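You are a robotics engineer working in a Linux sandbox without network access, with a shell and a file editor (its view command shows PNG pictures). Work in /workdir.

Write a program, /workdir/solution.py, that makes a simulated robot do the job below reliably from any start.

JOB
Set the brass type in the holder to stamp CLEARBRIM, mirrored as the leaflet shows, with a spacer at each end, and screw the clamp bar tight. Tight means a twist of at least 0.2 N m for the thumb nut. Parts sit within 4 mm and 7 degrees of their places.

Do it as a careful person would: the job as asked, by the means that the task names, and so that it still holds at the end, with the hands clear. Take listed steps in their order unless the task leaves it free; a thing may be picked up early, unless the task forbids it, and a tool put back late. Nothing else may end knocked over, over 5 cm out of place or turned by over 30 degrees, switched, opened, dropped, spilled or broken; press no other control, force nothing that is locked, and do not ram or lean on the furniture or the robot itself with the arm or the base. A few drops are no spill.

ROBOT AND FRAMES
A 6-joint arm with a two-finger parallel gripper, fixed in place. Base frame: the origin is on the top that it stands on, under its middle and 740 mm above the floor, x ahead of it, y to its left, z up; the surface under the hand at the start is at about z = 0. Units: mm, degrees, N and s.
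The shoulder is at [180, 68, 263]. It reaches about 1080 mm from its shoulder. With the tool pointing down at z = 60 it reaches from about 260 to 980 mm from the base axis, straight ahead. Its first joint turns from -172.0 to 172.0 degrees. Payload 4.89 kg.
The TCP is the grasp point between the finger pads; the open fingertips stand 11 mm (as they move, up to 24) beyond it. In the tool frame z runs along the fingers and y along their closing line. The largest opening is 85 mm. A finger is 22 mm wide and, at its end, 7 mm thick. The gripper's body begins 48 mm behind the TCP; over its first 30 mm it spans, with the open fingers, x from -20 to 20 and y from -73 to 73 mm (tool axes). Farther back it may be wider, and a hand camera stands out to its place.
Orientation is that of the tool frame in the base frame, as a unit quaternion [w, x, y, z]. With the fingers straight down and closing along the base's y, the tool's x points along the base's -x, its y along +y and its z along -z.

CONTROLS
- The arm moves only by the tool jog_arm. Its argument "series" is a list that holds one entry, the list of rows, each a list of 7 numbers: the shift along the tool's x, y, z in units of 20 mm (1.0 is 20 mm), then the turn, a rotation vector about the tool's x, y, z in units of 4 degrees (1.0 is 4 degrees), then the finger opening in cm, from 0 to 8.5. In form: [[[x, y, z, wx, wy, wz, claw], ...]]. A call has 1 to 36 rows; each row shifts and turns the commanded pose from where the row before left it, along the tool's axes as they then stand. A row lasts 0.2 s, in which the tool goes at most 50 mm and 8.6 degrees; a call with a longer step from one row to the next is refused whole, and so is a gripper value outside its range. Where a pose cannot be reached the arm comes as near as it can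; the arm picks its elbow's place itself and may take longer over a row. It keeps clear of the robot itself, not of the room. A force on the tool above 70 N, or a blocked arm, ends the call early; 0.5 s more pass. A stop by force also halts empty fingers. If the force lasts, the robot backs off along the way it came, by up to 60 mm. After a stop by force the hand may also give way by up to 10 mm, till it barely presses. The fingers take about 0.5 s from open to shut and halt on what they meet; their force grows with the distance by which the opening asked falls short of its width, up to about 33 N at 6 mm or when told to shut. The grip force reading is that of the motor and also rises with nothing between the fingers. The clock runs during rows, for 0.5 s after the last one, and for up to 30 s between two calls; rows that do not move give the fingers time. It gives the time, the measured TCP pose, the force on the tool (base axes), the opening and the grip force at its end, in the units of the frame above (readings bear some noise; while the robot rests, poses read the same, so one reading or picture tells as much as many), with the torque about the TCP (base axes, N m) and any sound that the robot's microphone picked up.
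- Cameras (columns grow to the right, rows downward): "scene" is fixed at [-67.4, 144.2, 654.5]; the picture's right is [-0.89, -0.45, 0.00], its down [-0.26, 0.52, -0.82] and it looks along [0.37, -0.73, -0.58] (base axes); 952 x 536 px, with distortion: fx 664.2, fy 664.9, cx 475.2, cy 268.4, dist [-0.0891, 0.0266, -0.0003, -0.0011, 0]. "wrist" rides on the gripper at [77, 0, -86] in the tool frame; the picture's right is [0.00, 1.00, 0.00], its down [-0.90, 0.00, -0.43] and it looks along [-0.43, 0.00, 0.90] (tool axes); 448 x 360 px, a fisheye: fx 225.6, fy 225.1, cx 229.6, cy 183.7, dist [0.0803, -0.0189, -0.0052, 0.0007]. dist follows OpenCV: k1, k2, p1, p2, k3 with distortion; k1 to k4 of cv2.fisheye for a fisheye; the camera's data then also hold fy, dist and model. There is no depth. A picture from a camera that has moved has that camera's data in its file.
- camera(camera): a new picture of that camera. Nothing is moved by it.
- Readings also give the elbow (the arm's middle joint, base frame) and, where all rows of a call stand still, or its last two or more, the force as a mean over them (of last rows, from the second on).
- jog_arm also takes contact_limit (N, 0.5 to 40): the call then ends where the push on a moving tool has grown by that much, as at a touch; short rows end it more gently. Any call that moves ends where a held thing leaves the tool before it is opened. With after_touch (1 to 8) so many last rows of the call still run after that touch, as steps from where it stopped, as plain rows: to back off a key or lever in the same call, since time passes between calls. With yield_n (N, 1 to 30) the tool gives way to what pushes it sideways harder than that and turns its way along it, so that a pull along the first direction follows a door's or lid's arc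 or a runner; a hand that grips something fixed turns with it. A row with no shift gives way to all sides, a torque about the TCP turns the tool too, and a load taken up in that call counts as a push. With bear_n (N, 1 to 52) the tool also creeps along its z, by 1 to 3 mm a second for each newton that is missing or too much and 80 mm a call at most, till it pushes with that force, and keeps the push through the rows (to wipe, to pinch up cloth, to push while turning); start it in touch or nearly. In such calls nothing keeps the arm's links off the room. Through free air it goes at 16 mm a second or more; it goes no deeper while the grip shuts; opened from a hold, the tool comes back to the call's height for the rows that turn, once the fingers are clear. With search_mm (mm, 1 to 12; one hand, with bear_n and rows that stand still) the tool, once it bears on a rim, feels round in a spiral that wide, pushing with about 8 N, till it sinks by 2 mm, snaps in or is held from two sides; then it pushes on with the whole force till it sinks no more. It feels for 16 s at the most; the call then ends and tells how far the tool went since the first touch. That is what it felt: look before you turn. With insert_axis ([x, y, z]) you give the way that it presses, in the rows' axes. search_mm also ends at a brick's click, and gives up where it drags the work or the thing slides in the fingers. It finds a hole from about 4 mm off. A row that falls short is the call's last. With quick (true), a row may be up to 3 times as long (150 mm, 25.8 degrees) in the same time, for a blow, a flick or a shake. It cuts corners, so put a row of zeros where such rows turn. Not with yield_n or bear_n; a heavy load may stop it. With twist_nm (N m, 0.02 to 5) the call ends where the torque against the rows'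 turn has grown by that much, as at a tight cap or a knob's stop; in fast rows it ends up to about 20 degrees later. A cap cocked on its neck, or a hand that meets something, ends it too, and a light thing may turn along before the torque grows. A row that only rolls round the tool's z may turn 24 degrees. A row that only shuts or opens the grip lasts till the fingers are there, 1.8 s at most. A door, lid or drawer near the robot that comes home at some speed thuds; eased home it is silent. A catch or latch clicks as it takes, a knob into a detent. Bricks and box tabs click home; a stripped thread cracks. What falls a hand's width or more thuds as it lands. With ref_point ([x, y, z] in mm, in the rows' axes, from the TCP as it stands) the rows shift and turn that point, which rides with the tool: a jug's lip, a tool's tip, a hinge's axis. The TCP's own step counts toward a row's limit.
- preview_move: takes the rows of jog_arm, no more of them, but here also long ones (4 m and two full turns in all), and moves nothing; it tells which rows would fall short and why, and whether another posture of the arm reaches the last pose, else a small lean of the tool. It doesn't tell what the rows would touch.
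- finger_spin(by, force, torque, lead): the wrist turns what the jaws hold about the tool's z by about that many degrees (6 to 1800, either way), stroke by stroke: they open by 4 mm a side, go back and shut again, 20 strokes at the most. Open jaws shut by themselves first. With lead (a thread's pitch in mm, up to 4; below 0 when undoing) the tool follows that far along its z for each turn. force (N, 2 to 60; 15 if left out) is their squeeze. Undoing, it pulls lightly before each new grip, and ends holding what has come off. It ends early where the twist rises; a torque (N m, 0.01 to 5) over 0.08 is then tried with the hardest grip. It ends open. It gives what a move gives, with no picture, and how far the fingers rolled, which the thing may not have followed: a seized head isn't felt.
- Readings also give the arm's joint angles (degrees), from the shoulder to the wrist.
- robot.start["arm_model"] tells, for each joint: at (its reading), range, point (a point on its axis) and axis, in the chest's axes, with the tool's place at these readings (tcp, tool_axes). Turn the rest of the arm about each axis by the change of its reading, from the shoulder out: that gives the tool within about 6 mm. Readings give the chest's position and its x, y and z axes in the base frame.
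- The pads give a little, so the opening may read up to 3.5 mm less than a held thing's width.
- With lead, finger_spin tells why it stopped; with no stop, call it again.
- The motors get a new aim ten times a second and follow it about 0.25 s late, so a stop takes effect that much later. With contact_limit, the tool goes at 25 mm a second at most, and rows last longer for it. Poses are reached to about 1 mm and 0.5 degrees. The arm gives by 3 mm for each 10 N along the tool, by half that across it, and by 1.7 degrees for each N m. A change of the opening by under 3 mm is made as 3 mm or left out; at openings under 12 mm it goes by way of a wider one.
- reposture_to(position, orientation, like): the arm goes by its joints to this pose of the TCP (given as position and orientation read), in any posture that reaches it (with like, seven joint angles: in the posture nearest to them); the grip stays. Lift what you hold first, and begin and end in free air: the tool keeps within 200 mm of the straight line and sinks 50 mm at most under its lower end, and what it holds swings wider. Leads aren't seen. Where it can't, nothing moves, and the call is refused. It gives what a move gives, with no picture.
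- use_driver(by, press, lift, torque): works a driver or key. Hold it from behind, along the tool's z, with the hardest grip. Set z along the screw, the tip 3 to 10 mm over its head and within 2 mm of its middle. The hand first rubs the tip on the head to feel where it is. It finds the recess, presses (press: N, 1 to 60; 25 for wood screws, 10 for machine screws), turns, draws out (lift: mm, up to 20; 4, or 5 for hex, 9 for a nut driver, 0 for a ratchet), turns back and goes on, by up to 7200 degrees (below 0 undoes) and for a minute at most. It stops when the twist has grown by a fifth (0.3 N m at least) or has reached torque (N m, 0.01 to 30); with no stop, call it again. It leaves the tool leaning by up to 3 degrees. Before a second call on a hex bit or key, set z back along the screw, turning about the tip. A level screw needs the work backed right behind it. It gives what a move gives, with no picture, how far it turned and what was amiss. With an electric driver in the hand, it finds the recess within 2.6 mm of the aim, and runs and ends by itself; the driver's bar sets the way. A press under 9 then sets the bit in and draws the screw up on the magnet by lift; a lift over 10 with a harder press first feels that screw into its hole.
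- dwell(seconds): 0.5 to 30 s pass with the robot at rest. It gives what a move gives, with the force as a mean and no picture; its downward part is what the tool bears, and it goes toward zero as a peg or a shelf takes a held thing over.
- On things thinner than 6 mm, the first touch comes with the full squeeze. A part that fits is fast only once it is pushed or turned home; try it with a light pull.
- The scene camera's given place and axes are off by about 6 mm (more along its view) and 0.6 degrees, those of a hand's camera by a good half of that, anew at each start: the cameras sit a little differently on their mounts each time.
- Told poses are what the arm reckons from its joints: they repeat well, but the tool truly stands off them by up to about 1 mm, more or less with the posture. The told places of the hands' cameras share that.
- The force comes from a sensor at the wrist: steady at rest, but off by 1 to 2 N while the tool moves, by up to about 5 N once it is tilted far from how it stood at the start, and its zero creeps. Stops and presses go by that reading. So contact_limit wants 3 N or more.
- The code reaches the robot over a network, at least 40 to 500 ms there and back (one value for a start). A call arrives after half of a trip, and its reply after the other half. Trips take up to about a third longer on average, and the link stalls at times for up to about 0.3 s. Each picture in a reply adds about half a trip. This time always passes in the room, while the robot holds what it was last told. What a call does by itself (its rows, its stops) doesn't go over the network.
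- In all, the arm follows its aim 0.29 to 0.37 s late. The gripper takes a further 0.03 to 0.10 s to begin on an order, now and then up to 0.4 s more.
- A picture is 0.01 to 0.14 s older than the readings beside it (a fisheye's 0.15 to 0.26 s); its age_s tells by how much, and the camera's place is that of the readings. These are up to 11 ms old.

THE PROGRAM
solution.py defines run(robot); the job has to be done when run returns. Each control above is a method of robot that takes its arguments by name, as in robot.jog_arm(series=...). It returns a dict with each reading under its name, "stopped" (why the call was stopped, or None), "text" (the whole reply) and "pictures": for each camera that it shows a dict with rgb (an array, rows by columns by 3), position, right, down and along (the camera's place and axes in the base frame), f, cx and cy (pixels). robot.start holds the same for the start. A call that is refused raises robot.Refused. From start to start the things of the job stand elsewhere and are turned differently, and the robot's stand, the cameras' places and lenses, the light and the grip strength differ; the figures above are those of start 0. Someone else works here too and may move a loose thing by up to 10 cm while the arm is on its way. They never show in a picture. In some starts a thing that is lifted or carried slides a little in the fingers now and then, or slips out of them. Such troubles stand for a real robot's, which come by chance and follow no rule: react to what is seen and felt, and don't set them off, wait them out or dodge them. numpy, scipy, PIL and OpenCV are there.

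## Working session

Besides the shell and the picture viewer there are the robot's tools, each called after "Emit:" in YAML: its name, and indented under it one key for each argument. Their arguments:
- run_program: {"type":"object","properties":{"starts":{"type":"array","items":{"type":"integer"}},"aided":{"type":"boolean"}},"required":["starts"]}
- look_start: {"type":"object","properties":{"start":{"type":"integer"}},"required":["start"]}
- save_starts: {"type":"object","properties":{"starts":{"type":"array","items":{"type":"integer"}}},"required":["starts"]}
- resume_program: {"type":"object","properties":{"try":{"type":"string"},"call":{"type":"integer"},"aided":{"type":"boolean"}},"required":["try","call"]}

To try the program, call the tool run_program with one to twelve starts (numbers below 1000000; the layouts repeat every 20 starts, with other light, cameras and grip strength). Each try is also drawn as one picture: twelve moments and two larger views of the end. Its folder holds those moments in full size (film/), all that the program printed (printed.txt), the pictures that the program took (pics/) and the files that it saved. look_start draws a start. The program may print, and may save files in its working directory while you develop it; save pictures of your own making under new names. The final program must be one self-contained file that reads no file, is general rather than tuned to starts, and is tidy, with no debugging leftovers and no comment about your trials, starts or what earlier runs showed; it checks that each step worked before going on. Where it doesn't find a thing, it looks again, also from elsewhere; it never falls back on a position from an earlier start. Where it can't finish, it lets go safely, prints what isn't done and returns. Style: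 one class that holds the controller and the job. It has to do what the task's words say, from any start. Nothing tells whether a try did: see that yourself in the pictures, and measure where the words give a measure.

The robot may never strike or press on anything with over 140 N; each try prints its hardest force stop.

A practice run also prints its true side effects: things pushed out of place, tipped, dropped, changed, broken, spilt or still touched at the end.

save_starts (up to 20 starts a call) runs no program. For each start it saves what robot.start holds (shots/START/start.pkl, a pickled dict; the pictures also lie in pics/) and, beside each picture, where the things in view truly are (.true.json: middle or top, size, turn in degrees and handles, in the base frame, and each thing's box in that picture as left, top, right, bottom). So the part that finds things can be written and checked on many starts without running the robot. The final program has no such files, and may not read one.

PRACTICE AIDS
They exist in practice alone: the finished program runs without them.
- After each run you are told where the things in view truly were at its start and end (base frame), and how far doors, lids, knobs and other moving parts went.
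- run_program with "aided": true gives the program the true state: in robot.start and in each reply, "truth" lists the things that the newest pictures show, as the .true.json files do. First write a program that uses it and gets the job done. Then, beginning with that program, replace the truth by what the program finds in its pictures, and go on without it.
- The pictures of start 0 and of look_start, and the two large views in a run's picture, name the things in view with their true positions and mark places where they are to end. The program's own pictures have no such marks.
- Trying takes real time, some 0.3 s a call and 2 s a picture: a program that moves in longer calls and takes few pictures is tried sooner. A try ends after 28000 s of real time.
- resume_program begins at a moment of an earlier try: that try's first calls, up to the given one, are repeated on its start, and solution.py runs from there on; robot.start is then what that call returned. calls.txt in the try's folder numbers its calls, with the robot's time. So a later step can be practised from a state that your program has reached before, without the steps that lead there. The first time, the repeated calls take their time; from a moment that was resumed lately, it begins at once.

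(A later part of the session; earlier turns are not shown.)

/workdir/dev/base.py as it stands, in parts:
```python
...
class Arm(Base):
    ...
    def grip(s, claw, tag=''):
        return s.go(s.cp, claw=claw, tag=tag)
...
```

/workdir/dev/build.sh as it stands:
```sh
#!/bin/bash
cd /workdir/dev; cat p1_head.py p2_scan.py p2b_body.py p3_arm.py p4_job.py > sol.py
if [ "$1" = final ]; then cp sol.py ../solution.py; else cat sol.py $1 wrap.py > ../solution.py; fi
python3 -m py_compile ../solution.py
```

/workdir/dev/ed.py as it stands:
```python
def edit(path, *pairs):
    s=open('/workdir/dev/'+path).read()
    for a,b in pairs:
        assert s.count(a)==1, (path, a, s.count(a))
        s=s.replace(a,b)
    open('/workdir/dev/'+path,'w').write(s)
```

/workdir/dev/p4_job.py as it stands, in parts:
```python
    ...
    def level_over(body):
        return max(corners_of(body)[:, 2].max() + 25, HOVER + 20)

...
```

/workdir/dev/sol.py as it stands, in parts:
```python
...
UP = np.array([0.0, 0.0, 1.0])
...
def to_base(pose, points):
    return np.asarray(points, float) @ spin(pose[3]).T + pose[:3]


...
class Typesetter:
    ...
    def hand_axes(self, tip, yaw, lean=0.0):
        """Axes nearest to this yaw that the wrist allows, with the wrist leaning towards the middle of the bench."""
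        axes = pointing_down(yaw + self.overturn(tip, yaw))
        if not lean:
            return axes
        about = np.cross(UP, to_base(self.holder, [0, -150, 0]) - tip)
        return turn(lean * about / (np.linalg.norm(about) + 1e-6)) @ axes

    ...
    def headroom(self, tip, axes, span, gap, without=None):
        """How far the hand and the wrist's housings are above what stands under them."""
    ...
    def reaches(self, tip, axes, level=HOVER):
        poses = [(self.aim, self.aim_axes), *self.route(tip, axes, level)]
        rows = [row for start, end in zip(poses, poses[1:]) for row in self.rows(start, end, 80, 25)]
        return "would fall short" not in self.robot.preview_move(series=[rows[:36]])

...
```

```bash
cd /workdir/dev; sed -n 1,330p p4_job.py
```

```text
    def loose(self, kind):
        return [thing for thing in self.things if thing.kind == kind]

    def survey(self):
        self.open_to(40)
        for x, y, side in STATIONS:
            self.go_look(x, y, 130, side)
            self.notice(self.look())
        self.lose("bar", to_base(self.holder, [0, -100, 0]))

    def find(self, kind, near):
        """The nearest loose thing of this kind."""
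        if not self.loose(kind):
            self.lose(kind, near)
            self.retrieve()
        return min(self.loose(kind), key=lambda thing: math.dist(thing.pose[:2], near[:2]))

    # ------------------------------------------------------------ lost and tumbled things

    def lose(self, kind, near, shift=False):
        """Notes that a thing has to be looked for; with shift, it is to be moved to a free spot however it stands."""
        self.lost = Record(kind=kind, near=np.array(near[:3]), shift=shift)
        self.things = [thing for thing in self.things if thing.kind != kind
                       or kind != "bar" and math.dist(thing.pose[:2], near[:2]) > 20]

    def retrieve(self):
        """Looks for the lost thing and handles it till it stands upright.

        A lying spacer looks alike from both ends; its top is taken to point the way that it was laid down.
        """
        for _ in range(9):
            kind, near = self.lost.kind, self.lost.near
            body = self.hunt(kind, near)
            if body is None:
                self.lost = None
                raise RuntimeError(f"the missing {kind} was not found")
            if kind == "spacer" and body.axes[:2, 2] @ self.top_way[:2] < 0:
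                body.axes = spin(180) @ body.axes
            shift = self.lost.shift and math.dist(body.middle[:2], near[:2]) < 25
            known = any(math.dist(body_of(thing).middle, body.middle) < 4 for thing in self.loose(kind))
            if known and not shift and not rolls_left(kind, body.axes[2]) and abs(body.axes[2, 2]) > 0.99:
                self.lost = None
                return
            self.lose(kind, body.middle, shift)
            grip = self.choose_roll(body) if len(self.blocked) < 3 else None
            if grip is None:
                self.drag(body)
            else:
                self.lift(body, grip)
                self.put_aside()
        raise RuntimeError(f"the {kind} was not stood up")

    def hunt(self, kind, near):
        """Looks over the bench, nearest first, for a body of this kind that is not known yet."""
        x, y, _ = to_local(self.holder, near)
        others = STATIONS + [(x, y, -90) for x in (-200, 200) for y in (30, -110, -300)] + BACK_STATIONS
        if kind == "bar":
            others = [(x, y, -90) for x in (-130, 130) for y in (-220, -60)]
        others.sort(key=lambda at: math.dist(at[:2], (x, y)))
        stations = [(np.clip(x, -300, 300), np.clip(y - 30, -300, 20), -90), *others]
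        tried = [thing.pose for thing in self.loose(kind)]
        self.open_to(40)
        for x, y, side in stations:
            self.go_look(x, y, 280 if kind == "bar" else 130, side)
            for middle in sorted(self.candidates(self.look(), kind), key=lambda middle: math.dist(middle, near)):
                if all(math.dist(middle[:2], old[:2]) > 15 for old in tried):
                    tried.append(middle)
                    body = self.examine_bar(middle) if kind == "bar" else self.examine(kind, middle)
                    if body:
                        return body
        return None

    def candidates(self, view, kind):
        """The middles of all that may be a thing of this kind in the view, in any attitude."""
        if kind == "bar":
            score, pose = search_bar(view, self.holder)
            return [pose[:3] + 6 * UP] if score > 0.4 else []
        self.notice(view)
        middles = [body_of(thing).middle for thing in self.loose(kind)]
        if kind == "spacer":
            strays = [body_of(thing).middle for thing in scan(view, self.holder, tipped_spacer_guesses)]
        else:
            marks = stains(view, kind, [*(view.origin - 40 * view.tool[:, 0])[:2], 16], 200, 1.2, self.solids())
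            strays = [marks.points[blob].mean(0) for blob in marks.blobs if 90 < blob.sum() < 1500]
        for middle in strays:
            x, y, _ = to_local(self.holder, middle)
            if abs(x) < 480 and -380 < y < self.card_at(x) + 10 and not self.occupied(middle):
                middles.append(middle)
        return middles

    def views_round(self, middle, height):
        """Slanting views of a place from up to eight sides."""
        views = []
        for side, aside in itertools.product((-90, -45, 0, 45, -135, 180, 135, 90), (105, -105)):
            yaw = self.holder[3] + side
            tip = to_base([*middle[:2], 0, yaw], [-67, aside, height])
            axes = self.hand_axes(tip, yaw)
            if len(views) < 8 and self.headroom(tip, axes, 40, 40) > 15 and self.reaches(tip, axes, height):
                self.travel(tip, axes, level=height)
                views.append(self.look())
        return views

    def examine(self, kind, middle):
        """The body of this kind that lies at a place, if any."""
        views = self.views_round(middle, 66)
        for view in views:
            self.notice(view)
        there = [thing for thing in self.things if thing.kind != "bar"
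                 and math.dist(thing.pose[:2], middle[:2]) < (15 if thing.kind == kind else 12)]
        if len(views) < 2 or any(thing.kind != kind and thing.kind in STROKES for thing in there):
            return None
        everything = self.things
        self.things = [thing for thing in everything if all(thing is not other for other in there)]
        if kind in STROKES:
            fits = [fit_letter(views, kind, thing.pose, 1.0) for thing in there if thing.kind == kind]
            upright = [body_of(Record(kind=kind, pose=pose)) for pose, score in fits if score > 0.85]
            body = upright[0] if upright else fit_body(views, kind, middle, self.solids(), self.tops)
        else:
            body = fit_level(views, kind, middle, self.tops)
            if body is None and kind == "nut":
                body = fit_nut(views, middle, self.tops)
        self.things = everything
        return body

    def examine_bar(self, middle):
        """The bar's body at a place, if it is there; flat on the bench it is listed as a loose thing too."""
        self.go_look(*to_local(self.holder, middle)[:2] - [0, 50], 150, -90)
        view = self.look()
        pose = align([view], OUTLINE["bar"], search_bar(view, self.holder)[1], 12, range(-3, 4))
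        pose, score = fit_thing([view], "bar", pose)
        if score > 0.5 and self.tops(to_base(pose, grid(145, 10, 5))).max() < self.holder[2] + 1:
            self.things.append(Record(kind="bar", pose=pose, view=view))
            return body_of(self.things[-1])
        return fit_body(self.views_round(middle, 110), "bar", middle + 14 * UP, self.solids(), self.tops)

    def rolls(self, body):
        """Ways to close on two upright sides of a body and pitch the hand till one of its faces is level."""
        spins = range(0, 180, 15) if body.kind == "nut" else [0]
        cube, faces = np.array(list(itertools.product(np.linspace(-1, 1, 6), repeat=3))), [*np.eye(3), *-np.eye(3)]
        for spun, across, side in itertools.product(spins, range(3), (1, -1)):
            closing = side * (body.axes @ spin(spun))[:, across]
            if abs(closing[2]) > 0.6 or SIZE[body.kind][across] > 30 or spun and across:
                continue
            yaw = math.degrees(math.atan2(closing[0], -closing[1]))
            ahead, level, _ = pointing_down(yaw).T
            squared = Rotation.align_vectors(level, closing)[0].as_matrix() @ body.axes @ spin(spun)
            touched = 12 if body.kind != "nut" else [1, 1, 6.5] if across < 2 else 7
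            halves = np.minimum(np.divide(SIZE[body.kind], 2), touched)
            halves[across] = 0
            contact = body.middle + halves * cube @ squared.T
            for face, pitch in itertools.product(faces, range(PITCH_RANGE[0], PITCH_RANGE[1] + 1, 15)):
                end = pitch + math.degrees(math.atan2(squared @ face @ ahead, squared @ face @ UP))
                if not face[across] and PITCH_RANGE[0] - 12 < end < PITCH_RANGE[1] + 12:
                    cost = 10 * rolls_left(body.kind, face) + 8 * abs(closing[2]) + (abs(pitch) + abs(end)) / 60
                    yield Record(kind=body.kind, span=SIZE[body.kind][across], yaw=yaw, pitch=pitch, contact=contact,
                                 width=np.ptp(corners_of(body) @ level) if body.kind != "bar" else SIZE["bar"][across],
                                 end=np.clip(end, *PITCH_RANGE), height=abs(face) @ SIZE[body.kind], cost=cost)

    def choose_roll(self, body):
        """The grip that is clear of all around, within reach, and lets the body be set down on its best face."""
        grips = []
        for roll in self.rolls(body):
            axes, hand = pointing_down(roll.yaw, roll.pitch), pointing_down(0, roll.end)
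            options = []
            failed = [old.gap for old in self.blocked
                      if math.dist(old.tip, body.middle) < 20 and abs(wrap(old.yaw - roll.yaw, 180)) < 30]
            for play, along in itertools.product((12, 6), range(-8, 9, 2)):
                gap = round(roll.width + play)
                level = body.middle + along * spin(roll.yaw)[:, 0]
                room, lowest = self.headroom(level, axes, roll.span, gap), np.min(hand_points(roll.span, gap) @ hand[2])
                for rise in np.arange(max(1.2 - room, -9), 10, 1.5):
                    tip = level + rise * UP
                    hold = hand @ ((tip - body.middle) @ axes) + roll.height / 2 * UP
                    x, _, z = ((roll.contact - tip) @ axes).T
                    covered = np.mean((abs(x) < FINGER_HALF - 1) & (z < -1.5))
                    if hold[2] + lowest > 1 and covered > 0.25:
                        cost = (roll.cost + 8 * failed.count(gap) + 8 * len(failed) - 6 * min(covered, 0.65)
                                - 0.4 * min(room + rise, hold[2] + lowest, 3) - play / 6)
                        options.append(changed(roll, cost=cost, tip=tip, axes=axes, gap=gap, hold=hold, hand=hand))
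            grips += sorted(options, key=lambda grip: grip.cost)[:1]
        for grip in sorted(grips, key=lambda grip: grip.cost)[:40]:
            if self.reaches(grip.tip - 2 * UP, grip.axes, self.level_over(body)):
                return grip
        return None

    @staticmethod
    def level_over(body):
        return max(corners_of(body)[:, 2].max() + 25, HOVER + 20)

    def way_out(self, body):
        """The short step that gives the fingers the most room round a body and runs it into the least."""
        sides = [np.linspace(-size / 2, size / 2, int(size / 4) + 2) for size in SIZE[body.kind]]
        flesh = body.middle + np.array(list(itertools.product(*sides))) @ body.axes.T
        steps = [spin(yaw)[:, 0] for yaw in range(0, 360, 15)]
        around, low = body.middle + np.multiply.outer((16, 22, 28, 34), steps), flesh[:, 2].min() + 2

        def drawback(step):
            path = flesh + np.multiply.outer((0.3, 0.6, 1), step)[:, None]
            stuck = np.mean(holder_top(to_local(self.holder, path)) + self.holder[2] > low)
            return 20 * stuck + np.mean(self.tops(path) > low) + 3 * np.mean(self.tops(around + step) > low)

        return min(np.multiply(18, steps), key=drawback)

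    def drag(self, body):
        """Presses the shut fingers on a body and draws it out of a tight spot."""
        step, level = self.way_out(body), self.level_over(body)
        top = np.array([*body.middle[:2], corners_of(body)[:, 2].max()]) + step / 6
        hands = [self.hand_axes(top, yaw) for yaw in range(0, 360, 20)]
        hands.sort(key=lambda axes: -min(self.headroom(top + part * step, axes, 0, 0) for part in (0, 0.5, 1)))
        axes = next((axes for axes in hands if self.reaches(top, axes, level)), None)
        if axes is None:
            raise RuntimeError(f"the {body.kind} is out of reach")
        self.travel([*top[:2], level], axes, level=level)
        self.open_to(0)
        if self.touch_down(top[2], top[2] - body.middle[2]) < 4:
            self.move(self.aim - 2 * UP, stride=1)
            self.move(self.aim + step, stride=2, touch=20)
        self.move([*self.aim[:2], level], stride=10)
        self.blocked = []

    def lift(self, body, grip):
        """Takes a body in any attitude into the hand."""
        level = self.level_over(body)
        self.travel([*grip.tip[:2], level], grip.axes, level=level)
        self.open_to(grip.gap)
        self.blocked.append(grip)
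        self.lower_to(grip.tip[2])
        if math.dist(self.tip, grip.tip) > 3.5:
            raise RuntimeError(f"the fingers did not get round the {body.kind}")
        grip.span = self.open_to(0)
        if grip.span < 9:
            raise RuntimeError(f"the fingers closed beside the {body.kind}")
        self.held, self.lost, self.blocked = changed(grip, top_way=body.axes[:, 2] @ grip.axes), None, []
        self.move(self.aim + 6 * UP, stride=3)
        self.move([*self.aim[:2], level + 10 * (body.kind == "bar")], stride=15)

    def put_aside(self):
        """Sets the thing in the hand down on a free spot in front of the holder, to be looked at again there."""
        held = self.held
        height = CARRY if held.kind == "bar" else max(CARRY, HOVER + 20 - held.hold[2])
        half_x, half_y = (155, 20) if held.kind == "bar" else (20, 20)
        around = grid(half_x + 25, half_y + 25, 5)
        under = within(around, half_x, -half_y, half_y)

        def drawback(spot):
            taken = self.tops(to_base([*spot, self.holder[3]], around)) > self.holder[2] + 1
            return 1000 * taken[under].any() + 3000 * taken.mean() + math.dist(spot[:2], self.aim[:2])

        spots = sorted(to_base(self.holder, grid(160, 90, 30).reshape(-1, 3) - [0, 190, 0]), key=drawback)
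        turns = (0, 180) if held.kind == "bar" else (135, -135, 165, -165, 105, -105)
        goal = np.array([*spots[0], self.holder[3]])
        for spot, turned in itertools.product(spots[:30], turns):
            yaw = self.holder[3] if held.kind == "bar" else self.heading(spot) - yaw_of(held.hand)
            pose = np.array([*spot, turned + yaw])
            tip, axes = to_base(pose, held.hold), spin(pose[3]) @ held.hand
            clear = self.headroom(tip + 3 * UP, axes, held.span, held.span + 6) > 2
            if clear and not self.overturn(tip, yaw_of(axes)):
                goal = pose
                if self.reaches(tip, axes, tip[2] + height):
                    break
        self.touch_down(self.carry(goal, height), 8)
        self.top_way = self.axes @ held.top_way
        self.release()
        self.lose(held.kind, goal)

    # ------------------------------------------------------------ taking and putting down

    def choose_grip(self, thing, goal):
        """The best grip from above that is clear of all around, within reach, and suits the goal; None without one.

        A type goes in with the fingers' edge just short of its right side, where its neighbour will be.
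        """
        kind, grips = thing.kind, []
        width, span, _ = SIZE[kind]
        usual, highest = dict(bar=(7.0, 7.5), nut=(4.0, 5.0), spacer=(11.5, 13.0)).get(kind, (11.5, 16.0))
        shifts = dict(bar=(28, 40, 14, 0), nut=(0,)).get(kind, (width / 2 - FINGER_HALF - 1,))
        alike = range(0, 360, SYMMETRY[kind])
        for (order, shift), turned, extra in itertools.product(enumerate(shifts), (0, 180), alike):
            pose = thing.pose + [0, 0, 0, extra]
            yaw = pose[3] + turned
            foot = to_base(pose, [-shift if kind == "bar" and turned else shift, 0, 0])
            if self.overturn(foot, yaw) or abs(self.wrist_angle(goal, goal[3] + turned)) > WRIST_RANGE - 6:
                continue
            rise = max(0.8 - self.headroom(foot, pointing_down(yaw), span, span + 7, thing), usual)
            swing = abs(self.wrist_angle(foot, yaw) - self.wrist_angle(self.aim, yaw_of(self.aim_axes)))
            if rise <= highest:
                grips.append(Record(kind=kind, pose=pose, turned=turned, tip=foot + rise * UP, axes=pointing_down(yaw),
                                    span=span, top_way=-UP, cost=0.5 * rise + 0.1 * order + swing / 100))
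        for grip in sorted(grips, key=lambda grip: grip.cost)[:2]:
            if self.reaches(grip.tip - 2 * UP, grip.axes, max(HOVER, CARRY + grip.tip[2] - grip.pose[2]) + 3):
                return grip
        return None

    def look_at(self, thing):
        """Looks from where the hand is; forgets the thing unless it is seen again, be it dimly in the hand's shade."""
        view = self.look()
        self.notice(view)
        self.forget(thing)
        if not any(math.dist(other.pose[:2], thing.pose[:2]) < 11 for other in self.loose(thing.kind)):
            guess = thing.pose if thing.kind in STROKES else align([view], OUTLINE[thing.kind], thing.pose, 4)
            pose, score = fit_thing([view], thing.kind, guess)
            if score > (0.45 if thing.kind in STROKES else 0.55) and math.dist(pose[:2], thing.pose[:2]) < 5 * score:
                self.things.append(Record(kind=thing.kind, pose=pose, view=view))

    def take(self, place):
        """Picks up a loose thing for this place; one that is hard to grip or to see is first moved to a free spot."""
        near = place.pose
        for attempt in range(10):
            thing = self.find(place.kind, near)
            near, grip = thing.pose, self.choose_grip(thing, place.pose)
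            if grip is None or attempt == 5:
                self.lose(thing.kind, thing.pose, shift=True)
                self.retrieve()
                continue
            above = np.array([*grip.tip[:2], max(HOVER, thing.pose[2] + 40)])
            if thing.view.told_tip is self.tip and math.dist(self.tip, above) < 16:
                return self.grasp(thing, grip, above)
            self.open_to(40)
            self.travel(above, grip.axes)
            self.look_at(thing)
        raise RuntimeError(f"the {place.kind} was not picked up")

    def grasp(self, thing, grip, above):
        self.gap = grip.span + 7
        self.move(above, grip.axes)
        self.lose(thing.kind, thing.pose, shift=True)
        if self.lower_to(grip.tip[2]) or math.dist(self.tip, grip.tip) > 3:
            raise RuntimeError(f"the fingers did not get round the {thing.kind}")
        if abs(self.open_to(0) - grip.span) > (2.8 if thing.kind == "nut" else 1.2):
```

```bash
cd /workdir/dev; sed -n 330,640p p4_job.py
```

```text
        if abs(self.open_to(0) - grip.span) > (2.8 if thing.kind == "nut" else 1.2):
            raise RuntimeError(f"the fingers did not close squarely on the {thing.kind}")
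        view = self.look()
        pose, score = fit_thing([view], grip.kind, [*grip.pose[:3], yaw_of(view.tool) - grip.turned])
        ahead = unit(np.cross(UP, view.tool[:, 1]))
        squared = np.column_stack([ahead, -view.tool[:, 1], np.cross(view.tool[:, 1], ahead)]) @ spin(-grip.turned)
        hold = view.tip - pose[:3]
        hold -= (hold @ view.tool[:, 1]) * view.tool[:, 1]
        self.held = changed(grip, view=view, pose=pose, score=score, hold=hold @ squared, hand=squared.T @ view.tool)
        self.lost = None
        self.move(self.aim + 6 * UP, stride=3)

    def check_hold(self):
        """Makes sure that the thing in the hand still sits as it was gripped; what goes on a stud has less play."""
        held = self.held
        pose, score = fit_thing([changed(held.view, rgb=self.look().rgb)], held.kind, held.pose)
        play = 1.3 if held.kind in ("bar", "nut") else 3.0
        if abs((pose[:3] - held.pose[:3]) @ held.view.tool[:, 0]) > play or score < 0.4 * held.score:
            raise RuntimeError(f"the {held.kind} slid in the fingers")

    def carry(self, pose, height):
        """Takes the thing in the hand to above this pose; gives the height of the tip with the thing set down there."""
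        tip = to_base(pose, self.held.hold)
        level = height + self.holder[2] + self.held.hold[2]
        axes = spin(pose[3]) @ self.held.hand
        if self.held.kind == "bar":
            level = max(level + 12, self.aim[2])
            for facing in (self.aim_axes, axes) if np.linalg.norm(turn_between(self.aim_axes, axes)) > 15 else ():
                self.travel([*to_base(self.holder, [0, -130, 0])[:2], level], facing, 25, level)
        self.travel([*tip[:2], level], axes, 25, level)
        return tip[2]

    def release(self):
        span, self.held = self.held.span, None
        self.open_to(span + 6)
        self.move([*self.aim[:2], max(HOVER, self.aim[2] + 25)], stride=15)
        self.open_to(40)

    # ------------------------------------------------------------ the job

    def list_places(self):
        """The places in the leaflet's order: the row from the right, then the bar and the two nuts.

        A place is started once its part is there, and filled once that part is home and has been checked.
        """
        places, edge = [], SLOT_END
        for kind in ("spacer", *WORD, "spacer"):
            places.append((kind, [edge - SIZE[kind][0] / 2, SLOT_BACK - SIZE[kind][1] / 2, SLOT_FLOOR]))
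            edge -= SIZE[kind][0]
        places.append(("bar", [0, STUD_Y, PLATE_TOP]))
        places += [("nut", [side * STUD_X, STUD_Y, PLATE_TOP + SIZE["bar"][2]]) for side in (1, -1)]
        self.places = [Record(kind=kind, pose=np.array([*to_base(self.holder, at), self.holder[3]]),
                              filled=False, started=False) for kind, at in places]

    def beside(self, place, step):
        return np.array([*to_base(place.pose, step), place.pose[3]])

    def set_piece(self, place):
        """Brings a type or spacer into the slot from the front and slides it to the back wall and its neighbour."""
        last, bar = place is self.places[-4], self.places[-3]
        self.take(place)
        in_front = to_local(self.holder, self.aim)[1] < -60
        self.carry(self.beside(place, [-4, -75, 0]), CARRY_LOW if in_front else CARRY)
        self.check_hold()
        floor = self.carry(self.beside(place, [-4, -0.5 if bar.started else -1.5, 0]), CARRY_LOW)
        self.check_hold()
        if last:
            if not self.feel(self.ahead([8.5, 0, 0])):
                raise RuntimeError("the last letter was not felt")
            self.move(self.ahead([-1.0, 0, 0]))
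        if self.touch_down(floor) > 6:
            self.bear_down(4)
        if abs(self.tip[2] - floor) > 2:
            raise RuntimeError(f"the {place.kind} did not reach the slot's floor")
        self.move(self.ahead([0, 0, 0.6]))
        self.feel(self.ahead([0, 5, 0]))
        self.move(self.ahead([0, -0.6, 0]))
        self.feel(self.ahead([3 if last else 8.5, 0, 0]))
        self.move(self.ahead([-0.1, 0.7, -0.5]))
        self.release()
        self.confirm(place)

    def sits(self, view, place):
        """Whether the view shows the right thing, the right way round, in this place."""
        pose, score = fit_thing([view], place.kind, place.pose)
        turned = abs(pose[3] - place.pose[3]) * (place.kind != "nut")
        recognised = score > (0.86 if place.kind in STROKES else 0.5)
        return recognised and math.dist(pose[:2], place.pose[:2]) < 2.6 and turned < 4

    def shows(self, place):
        """Checks a place from where the hand is and, failing that, from two other sides."""
        x, y, _ = to_local(self.holder, place.pose[:3])
        for station in (None, (x, y - 15, 100, -90), (x + 30, y + 15, 100, 90)):
            if station:
                self.go_look(*station)
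            if self.sits(self.look(), place):
                return True
        return False

    def confirm(self, place):
        if not self.shows(place):
            self.vacate(place)
            raise RuntimeError(f"the {place.kind} does not sit in its place")
        place.started = place.filled = True

    def vacate(self, place):
        """Notes that the part has to come out of this place again."""
        place.started = place.filled = False
        self.lose(place.kind, place.pose, shift=True)

    def first_amiss(self, places):
        self.go_look(0, -10, 100, -90)
        view = self.look()
        doubtful = (place for place in places if place.filled and not self.sits(view, place))
        return next((place for place in doubtful if not self.shows(place)), None)

    def check_row(self, row):
        """Checks the pieces set so far; where one is amiss, the clamp is eased and the row taken out up to it."""
        amiss = self.first_amiss(row)
        if amiss is None:
            return
        for place in self.places[-2:]:
            if place.filled:
                self.loosen(place)
        for place in row[::-1]:
            if place.filled:
                self.vacate(place)
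                self.retrieve()
            if place is amiss:
                raise RuntimeError(f"the {place.kind} in the row had moved")

    def square_up(self, row):
        """Pushes pieces that stand out of the row back against the wall, with the edge of the shut fingers."""
        self.go_look(0, -10, 100, -90)
        view, fronts = self.look(), []
        for place in row:
            fits = [fit_thing([view], place.kind, self.beside(place, [0, y, 0])) for y in (0, -2.5)]
            seen = changed(place, pose=max(fits, key=lambda fit: fit[1])[0])
            fronts.append(to_local(self.holder, corners_of(body_of(seen)))[:, 1].min())
        for place, out in zip(row, np.median(fronts) - fronts):
            if 1 < out < 5:
                before = to_base(place.pose, [0, -SIZE[place.kind][1] / 2 - FINGER_HALF - 8, 3])
                self.travel([*before[:2], HOVER], self.hand_axes(before, self.holder[3] - 90))
                self.open_to(0)
                if not self.lower_to(before[2]):
                    self.feel(self.ahead([0, 11, 0]))
                    self.move(before)
                self.move([*before[:2], HOVER], stride=15)
                self.open_to(40)

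    def start_bar(self, place):
        """Lowers the bar onto both studs, as far as the fingers can go beside the type, and lets it slide down."""
        self.take(place)
        self.carry(self.beside(place, [0, -0.5, 0]), CARRY)
        self.check_hold()
        over, deepest = self.aim, self.holder[2] + SLOT_FLOOR + SIZE["M"][2] + 3
        for step in ((0, 0), (0, -0.9), (0.9, -0.3), (-0.9, -0.3), (0, 0.9)):
            self.move([*(over + spin(self.holder[3]) @ [*step, 0])[:2], self.aim[2]])
            self.touch_down(deepest, 2)
            if self.tip[2] - self.held.hold[2] < self.holder[2] + STUD_TOP - 1.5:
                break
            self.move(self.aim + 3 * UP, stride=3)
        else:
            raise RuntimeError("the bar did not go over the studs")
        self.release()
        place.started = True

    def press_bar(self, place):
        """Works the bar down near each end, onto a stud that it may have missed, till both ends lie on the plate."""
        top, seated = place.pose[2] + SIZE["bar"][2], 0
        self.open_to(14)
        for side in (1, -1) * 4:
            over = to_base(place.pose, [side * 90, -4, HOVER - PLATE_TOP])
            self.travel(over, self.hand_axes(over, self.holder[3] - 90))
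            seated = seated + 1 if abs(self.touch_down(top)) < 1.2 else 0
            if seated == 2:
                break
            if not seated:
                self.bear_down(12)
        self.move(over)
        self.open_to(40)
        if seated < 2:
            self.vacate(place)
            raise RuntimeError("the bar does not lie on the plate")
        self.confirm(place)

    def start_nut(self, place):
        """Puts a nut over the end of its stud and lets go of it."""
        self.take(place)
        thread = self.carry(place.pose, CARRY) + THREAD
        self.check_hold()
        if self.touch_down(thread) > 2:
            self.bear_down(4)
        if abs(self.tip[2] - thread) > 2:
            raise RuntimeError("the nut did not go onto the stud")
        self.held, place.started = None, True
        self.open_to(36)

    def twist(self, degrees, torque, lead):
        """Turns what stands between the fingers; tells whether the wrist felt that torque."""
        reply = self.accept(self.robot.finger_spin(by=degrees, force=15, torque=torque, lead=lead))
        self.aim, self.aim_axes = self.tip, self.axes
        self.open_to(36)
        return "torque asked" in (reply["stopped"] or "")

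    def nut_height(self, place):
        """Feels how far the nut on this stud stands above its seat, and leaves the open fingers round it."""
        self.travel([*place.pose[:2], HOVER + 10], self.hand_axes(place.pose, place.pose[3] + 180))
        self.open_to(14)
        top = place.pose[2] + SIZE["nut"][2]
        higher = self.touch_down(top + THREAD, THREAD + 2.5) + THREAD
        self.move(self.aim + 4 * UP)
        self.open_to(38)
        if not -2 < higher < THREAD + 2 or self.lower_to(place.pose[2] + higher + 4.5):
            self.vacate(place)
            raise RuntimeError("the nut is not on its stud")
        return higher

    def screw_down(self, place):
        """Runs a started nut down its stud till it lies on the bar and bears more than the twist asked for."""
        tight = False
        for spare in (0.05, 0.05, 0.05, 0.05, 0.04, 0.03, 0.02, 0.02, 0.0):
            higher = self.nut_height(place)
            if tight and higher < 1.2:
                break
            tight = self.twist(900.0, TIGHT + spare, 1.0)
        else:
            raise RuntimeError("the nut is not tight")
        self.twist(60.0, TIGHT + 0.1, 1.0)
        self.move([*self.aim[:2], HOVER + 10], stride=15)
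        place.filled = True

    def loosen(self, place):
        """Backs a tight nut off by one turn."""
        place.filled = False
        self.nut_height(place)
        self.twist(-360.0, 1.0, -1.0)
        self.move([*self.aim[:2], HOVER + 10], stride=15)

    def advance(self):
        """Does what is left of the job."""
        if not self.places:
            self.find_holder()
            self.calibrate()
            self.list_places()
            self.survey()
        *row, bar, right, left = self.places
        if self.lost and self.lost.kind == "bar" and row[-1].filled and self.shows(bar):
            self.lost, bar.started = None, True
        if self.lost:
            self.retrieve()
        if bar.started and not bar.filled:
            self.press_bar(bar)
        if row[0].filled:
            self.check_row(row)
        for place in row:
            if not place.filled:
                self.set_piece(place)
        if not bar.filled:
            self.square_up(row)
            self.check_row(row)
            self.start_bar(bar)
            self.press_bar(bar)
        for place in (right, left):
            if not place.started:
                self.start_nut(place)
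            if not place.filled:
                self.screw_down(place)
        self.check_row(row)

    def let_go(self):
        """Sets down what the hand holds and gets the hand free."""
        if self.held and self.accept(self.robot.dwell(seconds=0.6))["finger_gap"] > 8:
            self.move([*self.aim[:2], max(self.aim[2], CARRY + self.held.hold[2])], stride=10)
            self.put_aside()
        if self.held:
            self.lose(self.held.kind, self.tip)
            self.held = None
        if self.gap < 25:
            self.open_to(max(self.reply["finger_gap"] + 6, 25))
        self.move([*self.aim[:2], max(self.aim[2], HOVER)], stride=10)

    def succeeds(self, step):
        try:
            step()
        except (RuntimeError, ValueError, self.robot.Refused) as error:
            print(f"Mishap: {error}")
            return False
        return True

    def work(self):
        """Does the job; after a mishap, frees the hand and goes on from how things stand."""
        for _ in range(MISHAPS):
            if self.succeeds(self.let_go) and self.succeeds(self.advance):
                break
        else:
            self.succeeds(self.let_go)
        undone = [place.kind for place in self.places if not place.filled] if self.places else ["every part"]
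        if undone:
            print(f"Not done. Not in its place or not tight: {', '.join(undone)}.")
        else:
            print(f"{WORD} is set and clamped.")


def run(robot):
    Typesetter(robot).work()
```

```bash
cd /workdir/dev; cat wrap.py x_c.py x_g.py; ls ../runs/044_start155 | head -80; tail -60 ../runs/044_start155/log.txt | cut -c1-200
```

```text
# ======== development wrapper ========
def run(robot):
    import pickle, traceback, time as _t
    np.set_printoptions(suppress=True, precision=2, linewidth=200)
    logf = open('log.txt', 'w'); calls = []; views = []; TRUTH = []
    def log(*a): __import__('builtins').print(*a, file=logf, flush=True)
    def print_(*a): log('!!', *a); print_.real(*a)
    import builtins; print_.real = builtins.print; globals()['print'] = print_
    class Proxy:
        start = robot.start; Refused = robot.Refused
        def __getattr__(s, name):
            def call(**kw):
                if len(calls) > globals().get('MAXCALLS', 1500): raise TimeoutError('call budget')
                r = getattr(robot, name)(**kw); calls.append(name)
                if name == 'camera' and r.get('truth'): TRUTH[:] = r['truth']
                if name == 'preview_move': log('   #%d preview' % len(calls), r['text'][:60])
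                elif name != 'camera' and 'position' in r:
                    log('   #%d %s%s t=%.0f' % (len(calls), name, {k: v for k, v in kw.items() if k != 'series'} or '', r['time']), r['position'], 'F', r['ft_force'], 'Tz', r['torque'][2], 'gap', r['finger_gap'], (r['stopped'] or '')[:70],
                        {k: r[k] for k in r if k not in ('stopped', 'text', 'time', 'position', 'orientation', 'ft_force', 'torque', 'finger_gap', 'gripper_force', 'joint angles', 'elbow', 'chest position', 'chest axes', 'truth', 'pictures', 'mean force', "joints allow a turn about the tool's z of")} or '')
                return r
            return call
    def short(v):
        if isinstance(v, Record) and hasattr(v, 'rgb'): return 'V'
        if isinstance(v, Record) and hasattr(v, 'middle'): return '<%s %s up %s>' % (v.kind, v.middle, v.axes[2])
        if isinstance(v, Record): return '<%s>' % ' '.join(short(getattr(v, k)) for k in ('kind', 'pose', 'middle', 'score', 'turned', 'tip', 'yaw', 'pitch', 'end', 'gap', 'hold', 'cost') if hasattr(v, k))
        if isinstance(v, (list, tuple)): return '[' + ' '.join(short(x) for x in v) + ']'
        if isinstance(v, np.ndarray): return str(v) if v.ndim == 1 else 'M'
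        if isinstance(v, float): return '%.2f' % v
        return str(v)
    quiet = ('succeeds ahead accept heading wrist_angle lean_needed hand_axes rows reaches shift move open_to travel risen_axes calibrated look raw_look persist shows confirm overturn forget go_look card_at tops loose fills beside accept notice fit_lens route headroom occupied solids rolls sits feel lower_to parts ' + globals().get('QUIET', '')).split()
    def trace(name, f):
        def g(self, *a, **k):
            log('>', name, short(a), k or '')
            r = f(self, *a, **k)
            log('<', name, short(r), short(self.held.hold) if name == 'grasp' else '')
            if name in ('examine', 'examine_bar'):
                for t in TRUTH:
                    if 'centre' in t and math.dist(t['centre'][:2], a[-1][:2]) < 30: log('  truth', t['name'], t['centre'], t['yaw'], 'tilt', t.get('tilt'), t.get('foot_top_z'))
            return r
        return g
    for name, f in list(vars(Typesetter).items()):
        if callable(f) and not name.startswith('__') and name not in quiet and not isinstance(f, staticmethod): setattr(Typesetter, name, trace(name, f))
    raw = Typesetter.raw_look
    def raw_look(self):
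        v = raw(self); views.append(dict(vars(v), rgb=v.rgb.astype(np.uint8), call=len(calls))); log('   #%d view %d' % (len(calls), len(views) - 1)); return v
    Typesetter.raw_look = raw_look
    if globals().get('RESUME'):
        job = Typesetter.__new__(Typesetter); vars(job).update(pickle.load(open(RESUME, 'rb'))); job.robot = Proxy(); ENTRY_ = 'work'
        job.accept(robot.start); vars(job).setdefault('top_way', UP)
    else: job = Typesetter(Proxy())
    lg = Typesetter.let_go
    def let_go(self):
        pickle.dump({k: v for k, v in vars(self).items() if k != 'robot'}, open('state_%d.pkl' % len(calls), 'wb')); lg(self)
    Typesetter.let_go = let_go
    globals()['LOG'] = log
    try:
        getattr(job, globals().get('ENTRY', 'work'))()
    except Exception:
        log(traceback.format_exc()); print(traceback.format_exc()[-200:])
    log('holder', job.holder, 'mount', job.mount, 'bias', job.lens_bias, 'at', job.lens_at, 'cpu', _t.process_time())
    pickle.dump(dict(views=views, truth=robot.start.get('truth'), state={k: getattr(job, k) for k in ('holder', 'mount', 'lens_bias', 'lens_at', 'lens_axes', 'cards')}), open('rec.pkl', 'wb'))
RESUME='/workdir/runs/034_start138/state_602.pkl'
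MAXCALLS=900
ENTRY='again'
def again(self):
    for p in self.places: p.started = p.started or p.filled
    self.work()
Typesetter.again = again
MAXCALLS=2600
calls.txt
film
film.png
log.txt
pics
printed.txt
rec.pkl
solution.py
state_0.pkl
state_1019.pkl
state_1110.pkl
state_115.pkl
state_1201.pkl
state_1292.pkl
state_1383.pkl
state_1474.pkl
state_1565.pkl
state_1656.pkl
state_1747.pkl
state_1838.pkl
state_1929.pkl
state_2020.pkl
state_2111.pkl
state_2202.pkl
state_2293.pkl
state_2384.pkl
state_2475.pkl
state_2566.pkl
state_272.pkl
state_454.pkl
state_886.pkl
   #2588 jog_arm t=2667 [980.5, -20.5, 90.3] F [-0.3, -0.2, 0.1] Tz 0.01 gap 39.9  
   #2589 view 278
   #2590 preview would fall short: row 2, 3 (row 2: joint 3 at its end (1 is 
   #2591 preview would fall short: row 1, 2, 3, 4, 5, 6, 7, 8, 9, 10, 11, 12,
   #2592 preview every row is in reach
   #2593 jog_arm t=2675 [931.7, -140.0, 89.7] F [-0.6, 0.4, 0.0] Tz 0.0 gap 39.9  
   #2594 jog_arm t=2677 [926.4, -152.9, 90.0] F [-0.1, -0.4, 0.3] Tz 0.01 gap 39.9  
   #2595 view 279
   #2596 preview would fall short: row 1, 2, 3, 4 (row 1: joint 3 at its end 
   #2597 preview every row is in reach
   #2598 jog_arm t=2680 [942.3, -59.0, 89.9] F [-1.0, -0.3, -0.2] Tz 0.01 gap 39.9  
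   #2599 view 280
< views_round [V V V V V] 
< examine <nut [1048.41 -125.93    7.12] up [0. 0. 1.]> 
< hunt <nut [1048.41 -125.93    7.12] up [0. 0. 1.]> 
> lose [nut [1048.41 -125.93    7.12] True] 
< lose None 
> choose_roll [<nut [1048.41 -125.93    7.12] up [0. 0. 1.]>] 
   #2600 preview would fall short: row 5, 6, 7, 8, 9, 10, 11 (row 5: joint 3 
   #2601 preview would fall short: row 2, 3, 4 (row 2: joint 3 at its end (1 
Traceback (most recent call last):
  File "solution.py", line 1805, in run
    getattr(job, globals().get('ENTRY', 'work'))()
    ~~~~~~~~~~~~~~~~~~~~~~~~~~~~~~~~~~~~~~~~~~~~^^
  File "solution.py", line 1782, in g
    r = f(self, *a, **k)
  File "solution.py", line 1733, in work
    if self.succeeds(self.let_go) and self.succeeds(self.advance):
                                      ~~~~~~~~~~~~~^^^^^^^^^^^^^^
  File "solution.py", line 1724, in succeeds
    step()
    ~~~~^^
  File "solution.py", line 1782, in g
    r = f(self, *a, **k)
  File "solution.py", line 1690, in advance
    self.retrieve()
    ~~~~~~~~~~~~~^^
  File "solution.py", line 1782, in g
    r = f(self, *a, **k)
  File "solution.py", line 1156, in retrieve
    grip = self.choose_roll(body) if len(self.blocked) < 3 else None
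           ~~~~~~~~~~~~~~~~^^^^^^
  File "solution.py", line 1782, in g
    r = f(self, *a, **k)
  File "solution.py", line 1293, in choose_roll
    if self.reaches(grip.tip - 2 * UP, grip.axes, self.level_over(body)):
       ~~~~~~~~~~~~^^^^^^^^^^^^^^^^^^^^^^^^^^^^^^^^^^^^^^^^^^^^^^^^^^^^^
  File "solution.py", line 950, in reaches
    return "would fall short" not in self.robot.preview_move(series=[rows[:36]])
                                     ~~~~~~~~~~~~~~~~~~~~~~~^^^^^^^^^^^^^^^^^^^^
  File "solution.py", line 1761, in call
    if len(calls) > globals().get('MAXCALLS', 1500): raise TimeoutError('call budget')
                                                     ^^^^^^^^^^^^^^^^^^^^^^^^^^^^^^^^^
TimeoutError: call budget

!!     if len(calls) > globals().get('MAXCALLS', 1500): raise TimeoutError('call budget')
                                                     ^^^^^^^^^^^^^^^^^^^^^^^^^^^^^^^^^
TimeoutError: call budget

holder [ 599.99 -230.73    0.6   180.02] mount [ 0.46  5.06 -6.1   0.8   0.1  -0.22] bias [-0.72  1.53  0.27] at [ 76.9   -0.03 -85.13] cpu 558.475547821
```

```bash
cd /workdir/runs/044_start155; cat printed.txt | head -30; grep -n '!!' log.txt | head -8; n=$(grep -n '!!' log.txt | sed -n 4p | cut -d: -f1); sed -n "$((n-45)),$((n+25))p" log.txt | cut -c1-220
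```

```text
Mishap: the C did not reach the slot's floor
Mishap: the A slipped in the fingers
Mishap: the R did not reach the slot's floor
Mishap: the nut slipped in the fingers
Mishap: the nut is out of reach
Mishap: the nut is out of reach
Mishap: the nut is out of reach
Mishap: the nut is out of reach
Mishap: the nut is out of reach
Mishap: the nut is out of reach
Mishap: the nut is out of reach
Mishap: the nut is out of reach
Mishap: the nut is out of reach
Mishap: the nut is out of reach
Mishap: the nut is out of reach
Mishap: the nut is out of reach
Mishap: the nut is out of reach
Mishap: the nut is out of reach
Mishap: the nut is out of reach
Mishap: the nut is out of reach
Mishap: the nut is out of reach
Mishap: the nut is out of reach
    if len(calls) > globals().get('MAXCALLS', 1500): raise TimeoutError('call budget')
                                                     ^^^^^^^^^^^^^^^^^^^^^^^^^^^^^^^^^
TimeoutError: call budget

201:!! Mishap: the C did not reach the slot's floor
506:!! Mishap: the A slipped in the fingers
813:!! Mishap: the R did not reach the slot's floor
1599:!! Mishap: the nut slipped in the fingers
1776:!! Mishap: the nut is out of reach
1887:!! Mishap: the nut is out of reach
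1998:!! Mishap: the nut is out of reach
2109:!! Mishap: the nut is out of reach
> touch_down [45.80 8.70] 
   #866 jog_arm{'contact_limit': 5} t=1517 [471.7, -215.8, 72.5] F [-0.6, -0.4, -0.1] Tz 0.02 gap 14.1  
   #867 jog_arm{'contact_limit': 3} t=1522 [471.9, -216.1, 63.4] F [-0.6, 0.0, 0.3] Tz 0.02 gap 14.1 stopped in row 22: the force on the tool changed by as much as was ask {'stopped in row 22': "the force on the tool cha
   #868 jog_arm{'contact_limit': 3} t=1523 [471.9, -216.2, 63.4] F [-0.5, 0.0, 0.1] Tz 0.02 gap 14.1 stopped in row 3: the force on the tool changed by as much as was aske {'stopped in row 3': "the force on the tool chan
< touch_down -6.40 
   #869 jog_arm t=1524 [471.9, -216.1, 67.6] F [-0.5, 0.0, -0.4] Tz -0.01 gap 14.1  
   #870 jog_arm t=1526 [471.9, -216.0, 67.5] F [-0.5, -0.3, -0.5] Tz 0.0 gap 38.0  
   #871 jog_arm{'contact_limit': 5} t=1527 [472.0, -216.0, 55.0] F [0.4, -0.5, -0.4] Tz 0.02 gap 38.0  
< nut_height -0.20 
> twist [60.00 0.30 1.00] 
   #872 finger_spin{'by': 60.0, 'force': 15, 'torque': 0.30000000000000004, 'lead': 1.0} t=1547 [472.1, -215.7, 55.1] F [-0.1, 0.1, -0.1] Tz 0.0 gap 39.1 the twist at the wrist rose to the torque asked for {'fingers roll
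   #873 jog_arm t=1548 [472.1, -215.7, 55.1] F [0.2, -0.2, -0.1] Tz 0.0 gap 36.1  
< twist True 
   #874 jog_arm t=1549 [471.8, -215.5, 88.8] F [-0.3, 0.0, -0.4] Tz 0.0 gap 36.1  
< screw_down None 
> start_nut [<nut [ 728.78 -215.68   26.6   180.02]>] 
> take [<nut [ 728.78 -215.68   26.6   180.02]>] 
> find [nut [ 728.78 -215.68   26.6   180.02]] 
< find <nut [ 910.84 -135.52    0.6  -107.74] 0.92> 
> choose_grip [<nut [ 910.84 -135.52    0.6  -107.74] 0.92> [ 728.78 -215.68   26.6   180.02]] 
   #875 preview every row is in reach
< choose_grip <nut [ 910.84 -135.52    0.6    42.26] 0 [ 910.84 -135.52    4.6 ] 2.05> 
   #876 jog_arm t=1551 [471.9, -215.5, 88.7] F [-0.2, 0.1, -0.6] Tz -0.01 gap 39.9  
   #877 jog_arm t=1554 [910.7, -133.3, 78.1] F [0.0, 0.3, -0.2] Tz 0.01 gap 39.9  
> look_at [<nut [ 910.84 -135.52    0.6  -107.74] 0.92>] 
   #878 view 158
< look_at None 
> find [nut [ 910.84 -135.52    0.6  -107.74]] 
< find <nut [ 910.39 -135.06    0.6    -3.71] 0.88> 
> choose_grip [<nut [ 910.39 -135.06    0.6    -3.71] 0.88> [ 728.78 -215.68   26.6   180.02]] 
   #879 preview every row is in reach
< choose_grip <nut [ 910.39 -135.06    0.6   221.29] 180 [ 910.39 -135.06    4.6 ] 2.01> 
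> grasp [<nut [ 910.39 -135.06    0.6    -3.71] 0.88> <nut [ 910.39 -135.06    0.6   221.29] 180 [ 910.39 -135.06    4.6 ] 2.01> [ 910.39 -135.06   55.  ]] 
   #880 jog_arm t=1557 [910.4, -134.9, 79.1] F [0.1, -0.1, -0.2] Tz 0.01 gap 33.1  
> lose [nut [ 910.39 -135.06    0.6    -3.71]] {'shift': True}
< lose None 
   #881 jog_arm{'contact_limit': 5} t=1561 [910.7, -134.7, 28.3] F [-0.1, -0.4, 0.0] Tz 0.01 gap 33.1  
   #882 jog_arm t=1562 [910.7, -134.8, 28.4] F [-0.2, -0.7, 0.3] Tz 0.01 gap 23.9  
   #883 view 159
   #884 jog_arm t=1564 [910.2, -134.8, 34.2] F [0.0, 0.3, -0.9] Tz 0.0 gap 23.9  
< grasp None [ 0.27 -0.    3.59]
< take None 
> carry [[ 728.78 -215.68   26.6   180.02] 46.00] 
   #885 jog_arm t=1565 [910.6, -134.9, 73.7] F [0.1, -0.2, -0.6] Tz 0.0 gap 11.0  
   #886 jog_arm t=1566 [909.5, -134.9, 74.2] F [-0.3, -0.7, -0.1] Tz -0.01 gap 0.0 stopped in row 1: the held thing left the tool; the commanded pose is  {'stopped in row 1': 'the held thing left the tool; the commanded 
!! Mishap: the nut slipped in the fingers
> let_go [] 
   #887 dwell{'seconds': 0.6} t=1567 [909.6, -134.7, 74.1] F [0.1, -0.6, -0.3] Tz 0.0 gap 0.0  
> lose [nut [ 909.71 -134.71   50.1 ]] 
< lose None 
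   #888 jog_arm t=1568 [909.6, -134.8, 74.1] F [-0.2, -0.4, -0.6] Tz -0.01 gap 24.7  
   #889 jog_arm t=1569 [909.6, -134.8, 79.0] F [0.0, -0.5, -0.4] Tz -0.01 gap 24.7  
< let_go None 
> advance [] 
> retrieve [] 
> hunt [nut [ 909.71 -134.71   50.1 ]] 
   #890 jog_arm t=1570 [909.6, -134.8, 79.0] F [-0.3, -0.2, -0.4] Tz -0.01 gap 39.9  
   #891 preview every row is in reach
   #892 jog_arm t=1572 [909.6, -134.4, 153.8] F [0.3, -0.1, -0.9] Tz 0.0 gap 39.9  
   #893 jog_arm t=1574 [899.8, -182.0, 154.8] F [-0.5, -0.3, -0.3] Tz 0.01 gap 39.9  
   #894 view 160
> candidates [V nut] 
< candidates [[1048.27 -126.11    7.1 ] [ 744.72 -216.37   16.  ] [ 775.48 -209.68   16.  ]] 
> examine [nut [1048.27 -126.11    7.1 ]] 
> views_round [[1048.27 -126.11    7.1 ] 66] 
   #895 preview every row is in reach
   #896 jog_arm t=1578 [943.3, -193.1, 91.3] F [-0.3, -0.2, -0.9] Tz 0.0 gap 39.9  
   #897 view 161
   #898 preview would fall short: row 1, 2, 3 (row 1: joint 3 at its end (1 
   #899 preview would fall short: row 1, 2 (row 1: joint 3 at its end (1 is 
   #900 preview would fall short: row 1, 2, 3, 4 (row 1: joint 3 at its end 
```

```bash
cd /workdir/dev; sed -n 1,110p p1_head.py
```

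```text
"""Sets the brass type for a word in the hot foil holder and screws the clamp bar down.

Units are mm, degrees and N. A pose is [x, y, z of the foot, yaw] in the base frame.
The holder's own x runs to the right as seen from its open front, its y towards its back wall.
"""
import functools
import itertools
import math
from types import SimpleNamespace as Record

import cv2
import numpy as np
from scipy.ndimage import map_coordinates, maximum_filter
from scipy.optimize import least_squares
from scipy.spatial.transform import Rotation

WORD = "CLEARBRIM"

# Holder, in its own frame.
PLATE_HALF, PLATE_TOP = (169.5, 41.6), 14.0
SLOT_END, SLOT_BACK, SLOT_FRONT, SLOT_FLOOR = 94.7, 20.1, -1.8, 17.8
WALL_END, WALL_BACK, WALL_TOP = 107.0, 32.2, 27.0
STUD_X, STUD_Y, STUD_TOP = 128.8, -15.0, 38.0
THREAD = 6.2
TIGHT = 0.2
MISHAPS = 24

# Width, depth and height of the loose things.
TYPE_WIDTH = dict(A=20, B=17, C=18, E=16, I=12, L=15, M=23, P=16, R=17, T=19)
SIZE = {letter: (width, 21.0, 23.0) for letter, width in TYPE_WIDTH.items()}
SIZE.update(spacer=(16.0, 21.0, 19.0), nut=(25.6, 25.6, 13.0), bar=(297.0, 26.0, 12.0))
SYMMETRY = dict.fromkeys(TYPE_WIDTH, 360) | dict(I=180, spacer=180, bar=180, nut=15)
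RELIEF, COLLAR = 2.3, 3.5
CARD_SLOPE = 0.43

# Parts without a letter that lie level, but on a wrong face: what they are and how they are turned.
# A spacer's foot is chamfered, so that face shows smaller than its top.
LYING = {"spacer on its back": ("spacer", [90, 0, 0]), "spacer on its side": ("spacer", [0, 90, 0]),
         "spacer on its head": ("spacer", [180, 0, 0]), "nut on its head": ("nut", [180, 0, 0])}
SIZE.update(zip(LYING, [(16.0, 18.4, 21.0), (18.4, 21.0, 16.0), (14.8, 19.8, 19.0), SIZE["nut"]]))

# Hand and arm. The "tip" is the point between the ends of the nearly shut fingers.
TIP, FINGER_HALF = 24.0, 11.0
LENS_AT = np.array([77.0, 0.0, -85.0])
WRIST_RANGE, WRIST_BACK, WRIST_LINK, WRIST_RADIUS = 168.0, 266.0, 100.0, 60.0
PITCH_RANGE = -30, 60
HOVER, CARRY, CARRY_LOW = 55.0, 46.0, 31.0
UP = np.array([0.0, 0.0, 1.0])

# Where the wrist camera looks from: x and y in the holder's frame, and on which side of the hand it is.
STATIONS = [(0, 30, -90), (317, 20, 0), (317, -200, 0), (0, -250, -90), (0, -110, -90),
            (-317, -200, 180), (-317, 20, 180)]
BACK_STATIONS = [(-150, 50, 180), (0, 50, 180), (150, 50, 0)]

SCAN_STEP = 1.2
NEAR, ANY, FAR = -1, 0, 1
COMPASS = np.array([[math.cos(k * math.pi / 12), math.sin(k * math.pi / 12)] for k in range(24)])


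def arc(x, y, rx, ry, start, end, steps=8):
    angles = np.radians(np.linspace(start, end, steps + 1))
    return list(zip(x + rx * np.cos(angles), y + ry * np.sin(angles)))


def bowl(stem, reach, top, bottom, rx):
    """The belly of a mirrored B, P or R."""
    return [(stem, top), *arc(reach + rx, (top + bottom) / 2, rx, (top - bottom) / 2, 90, 270), (stem, bottom)]


# Centre lines of the mirrored letters, as they stand in the holder.
STROKES = {
    "A": [[(-7.4, -8.3), (-0.45, 7), (0.45, 7), (7.4, -8.3)], [(-4.5, -2.9), (4.5, -2.9)]],
    "B": [[(5.5, -7), *bowl(5.5, -4.5, 7, 0.3, 4.1)], bowl(5.5, -5.5, 0.3, -7, 4.1)],
    "C": [arc(-0.8, 0, 6.8, 7, -149, 149, 16)],
    "E": [[(-6.6, 7), (5, 7), (5, -7), (-6.6, -7)], [(5, 0), (-4.6, 0)]],
    "I": [[(0, -8.6), (0, 8.6)]],
    "L": [[(4.5, 8.6), (4.5, -7), (-6.1, -7)]],
    "M": [[(-8.4, -8.6), (-8.4, 7.1), (-7.6, 7.1), (0, -3.4), (7.6, 7.1), (8.4, 7.1), (8.4, -8.6)]],
    "P": [[(4.8, -8.6), *bowl(4.8, -4.9, 7, -1.1, 4.1)]],
    "R": [[(5.5, -8.6), *bowl(5.5, -5.4, 7, -0.6, 4.5)], [(0.3, -0.6), (-6.5, -7.9)]],
    "T": [[(-7.8, 7), (7.8, 7)], [(0, 7), (0, -8.6)]],
}


# ---------------------------------------------------------------- geometry

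def wrap(angle, period=360.0):
    return (angle + period / 2) % period - period / 2


def unit(vector):
    return vector / (np.linalg.norm(vector) + 1e-9)


def spin(yaw):
    c, s = math.cos(math.radians(yaw)), math.sin(math.radians(yaw))
    return np.array([[c, -s, 0.0], [s, c, 0.0], [0.0, 0.0, 1.0]])


def turn(degrees):
    """Matrix of a rotation vector."""
    return Rotation.from_rotvec(degrees, degrees=True).as_matrix()


def turn_between(first, second):
    """Rotation vector that leads from the first axes to the second, in the first ones."""
    return Rotation.from_matrix(first.T @ second).as_rotvec(degrees=True)


def pointing_down(yaw, pitch=0.0):
```

```bash
cd /workdir/dev; cat > /tmp/e.py <<'EOF'
import sys; sys.path.insert(0,'/workdir/dev')
from ed import edit
edit('p4_job.py',
("""        for grip in sorted(grips, key=lambda grip: grip.cost)[:40]:
            if self.reaches(grip.tip - 2 * UP, grip.axes, self.level_over(body)):
""","""        for grip in sorted(grips, key=lambda grip: grip.cost):
            if self.reaches(grip.tip - 2 * UP, grip.axes, self.level_over(body)):
"""),
("""        for side, aside in itertools.product((-90, -45, 0, 45, -135, 180, 135, 90), (105, -105)):
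            yaw = self.holder[3] + side
            tip = to_base([*middle[:2], 0, yaw], [-67, aside, height])
            axes = self.hand_axes(tip, yaw)
            if len(views) < 8 and self.headroom(tip, axes, 40, 40) > 15 and self.reaches(tip, axes, height):
""","""        for lean, side, aside in itertools.product((0, 20), (-90, -45, 0, 45, -135, 180, 135, 90), (105, -105)):
            yaw = self.holder[3] + side
            tip = to_base([*middle[:2], 0, yaw], [-67, aside, height])
            axes = self.hand_axes(tip, yaw, lean)
            wanted = len(views) < (4 if lean else 8)
            if wanted and self.headroom(tip, axes, 40, 40) > 15 and self.reaches(tip, axes, height):
"""))
EOF
python3 /tmp/e.py
cat > x_c.py <<'EOF'
RESUME='/workdir/runs/044_start155/state_1019.pkl'
MAXCALLS=900
ENTRY='work'
EOF
./build.sh x_c.py; sed -n '1017,1022p' ../runs/044_start155/calls.txt | cut -c1-200; grep -n '#1019 ' ../runs/044_start155/log.txt | cut -c1-200
```

```text
1017 1668.0 s preview_move
1018 1668.2 s preview_move
1019 1668.4 s preview_move
1020 1669.4 s jog_arm
1021 1670.4 s jog_arm
1022 1670.6 s preview_move
1775:   #1019 preview would fall short: row 3, 4, 5 (row 3: joint 3 at its end (1 
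```

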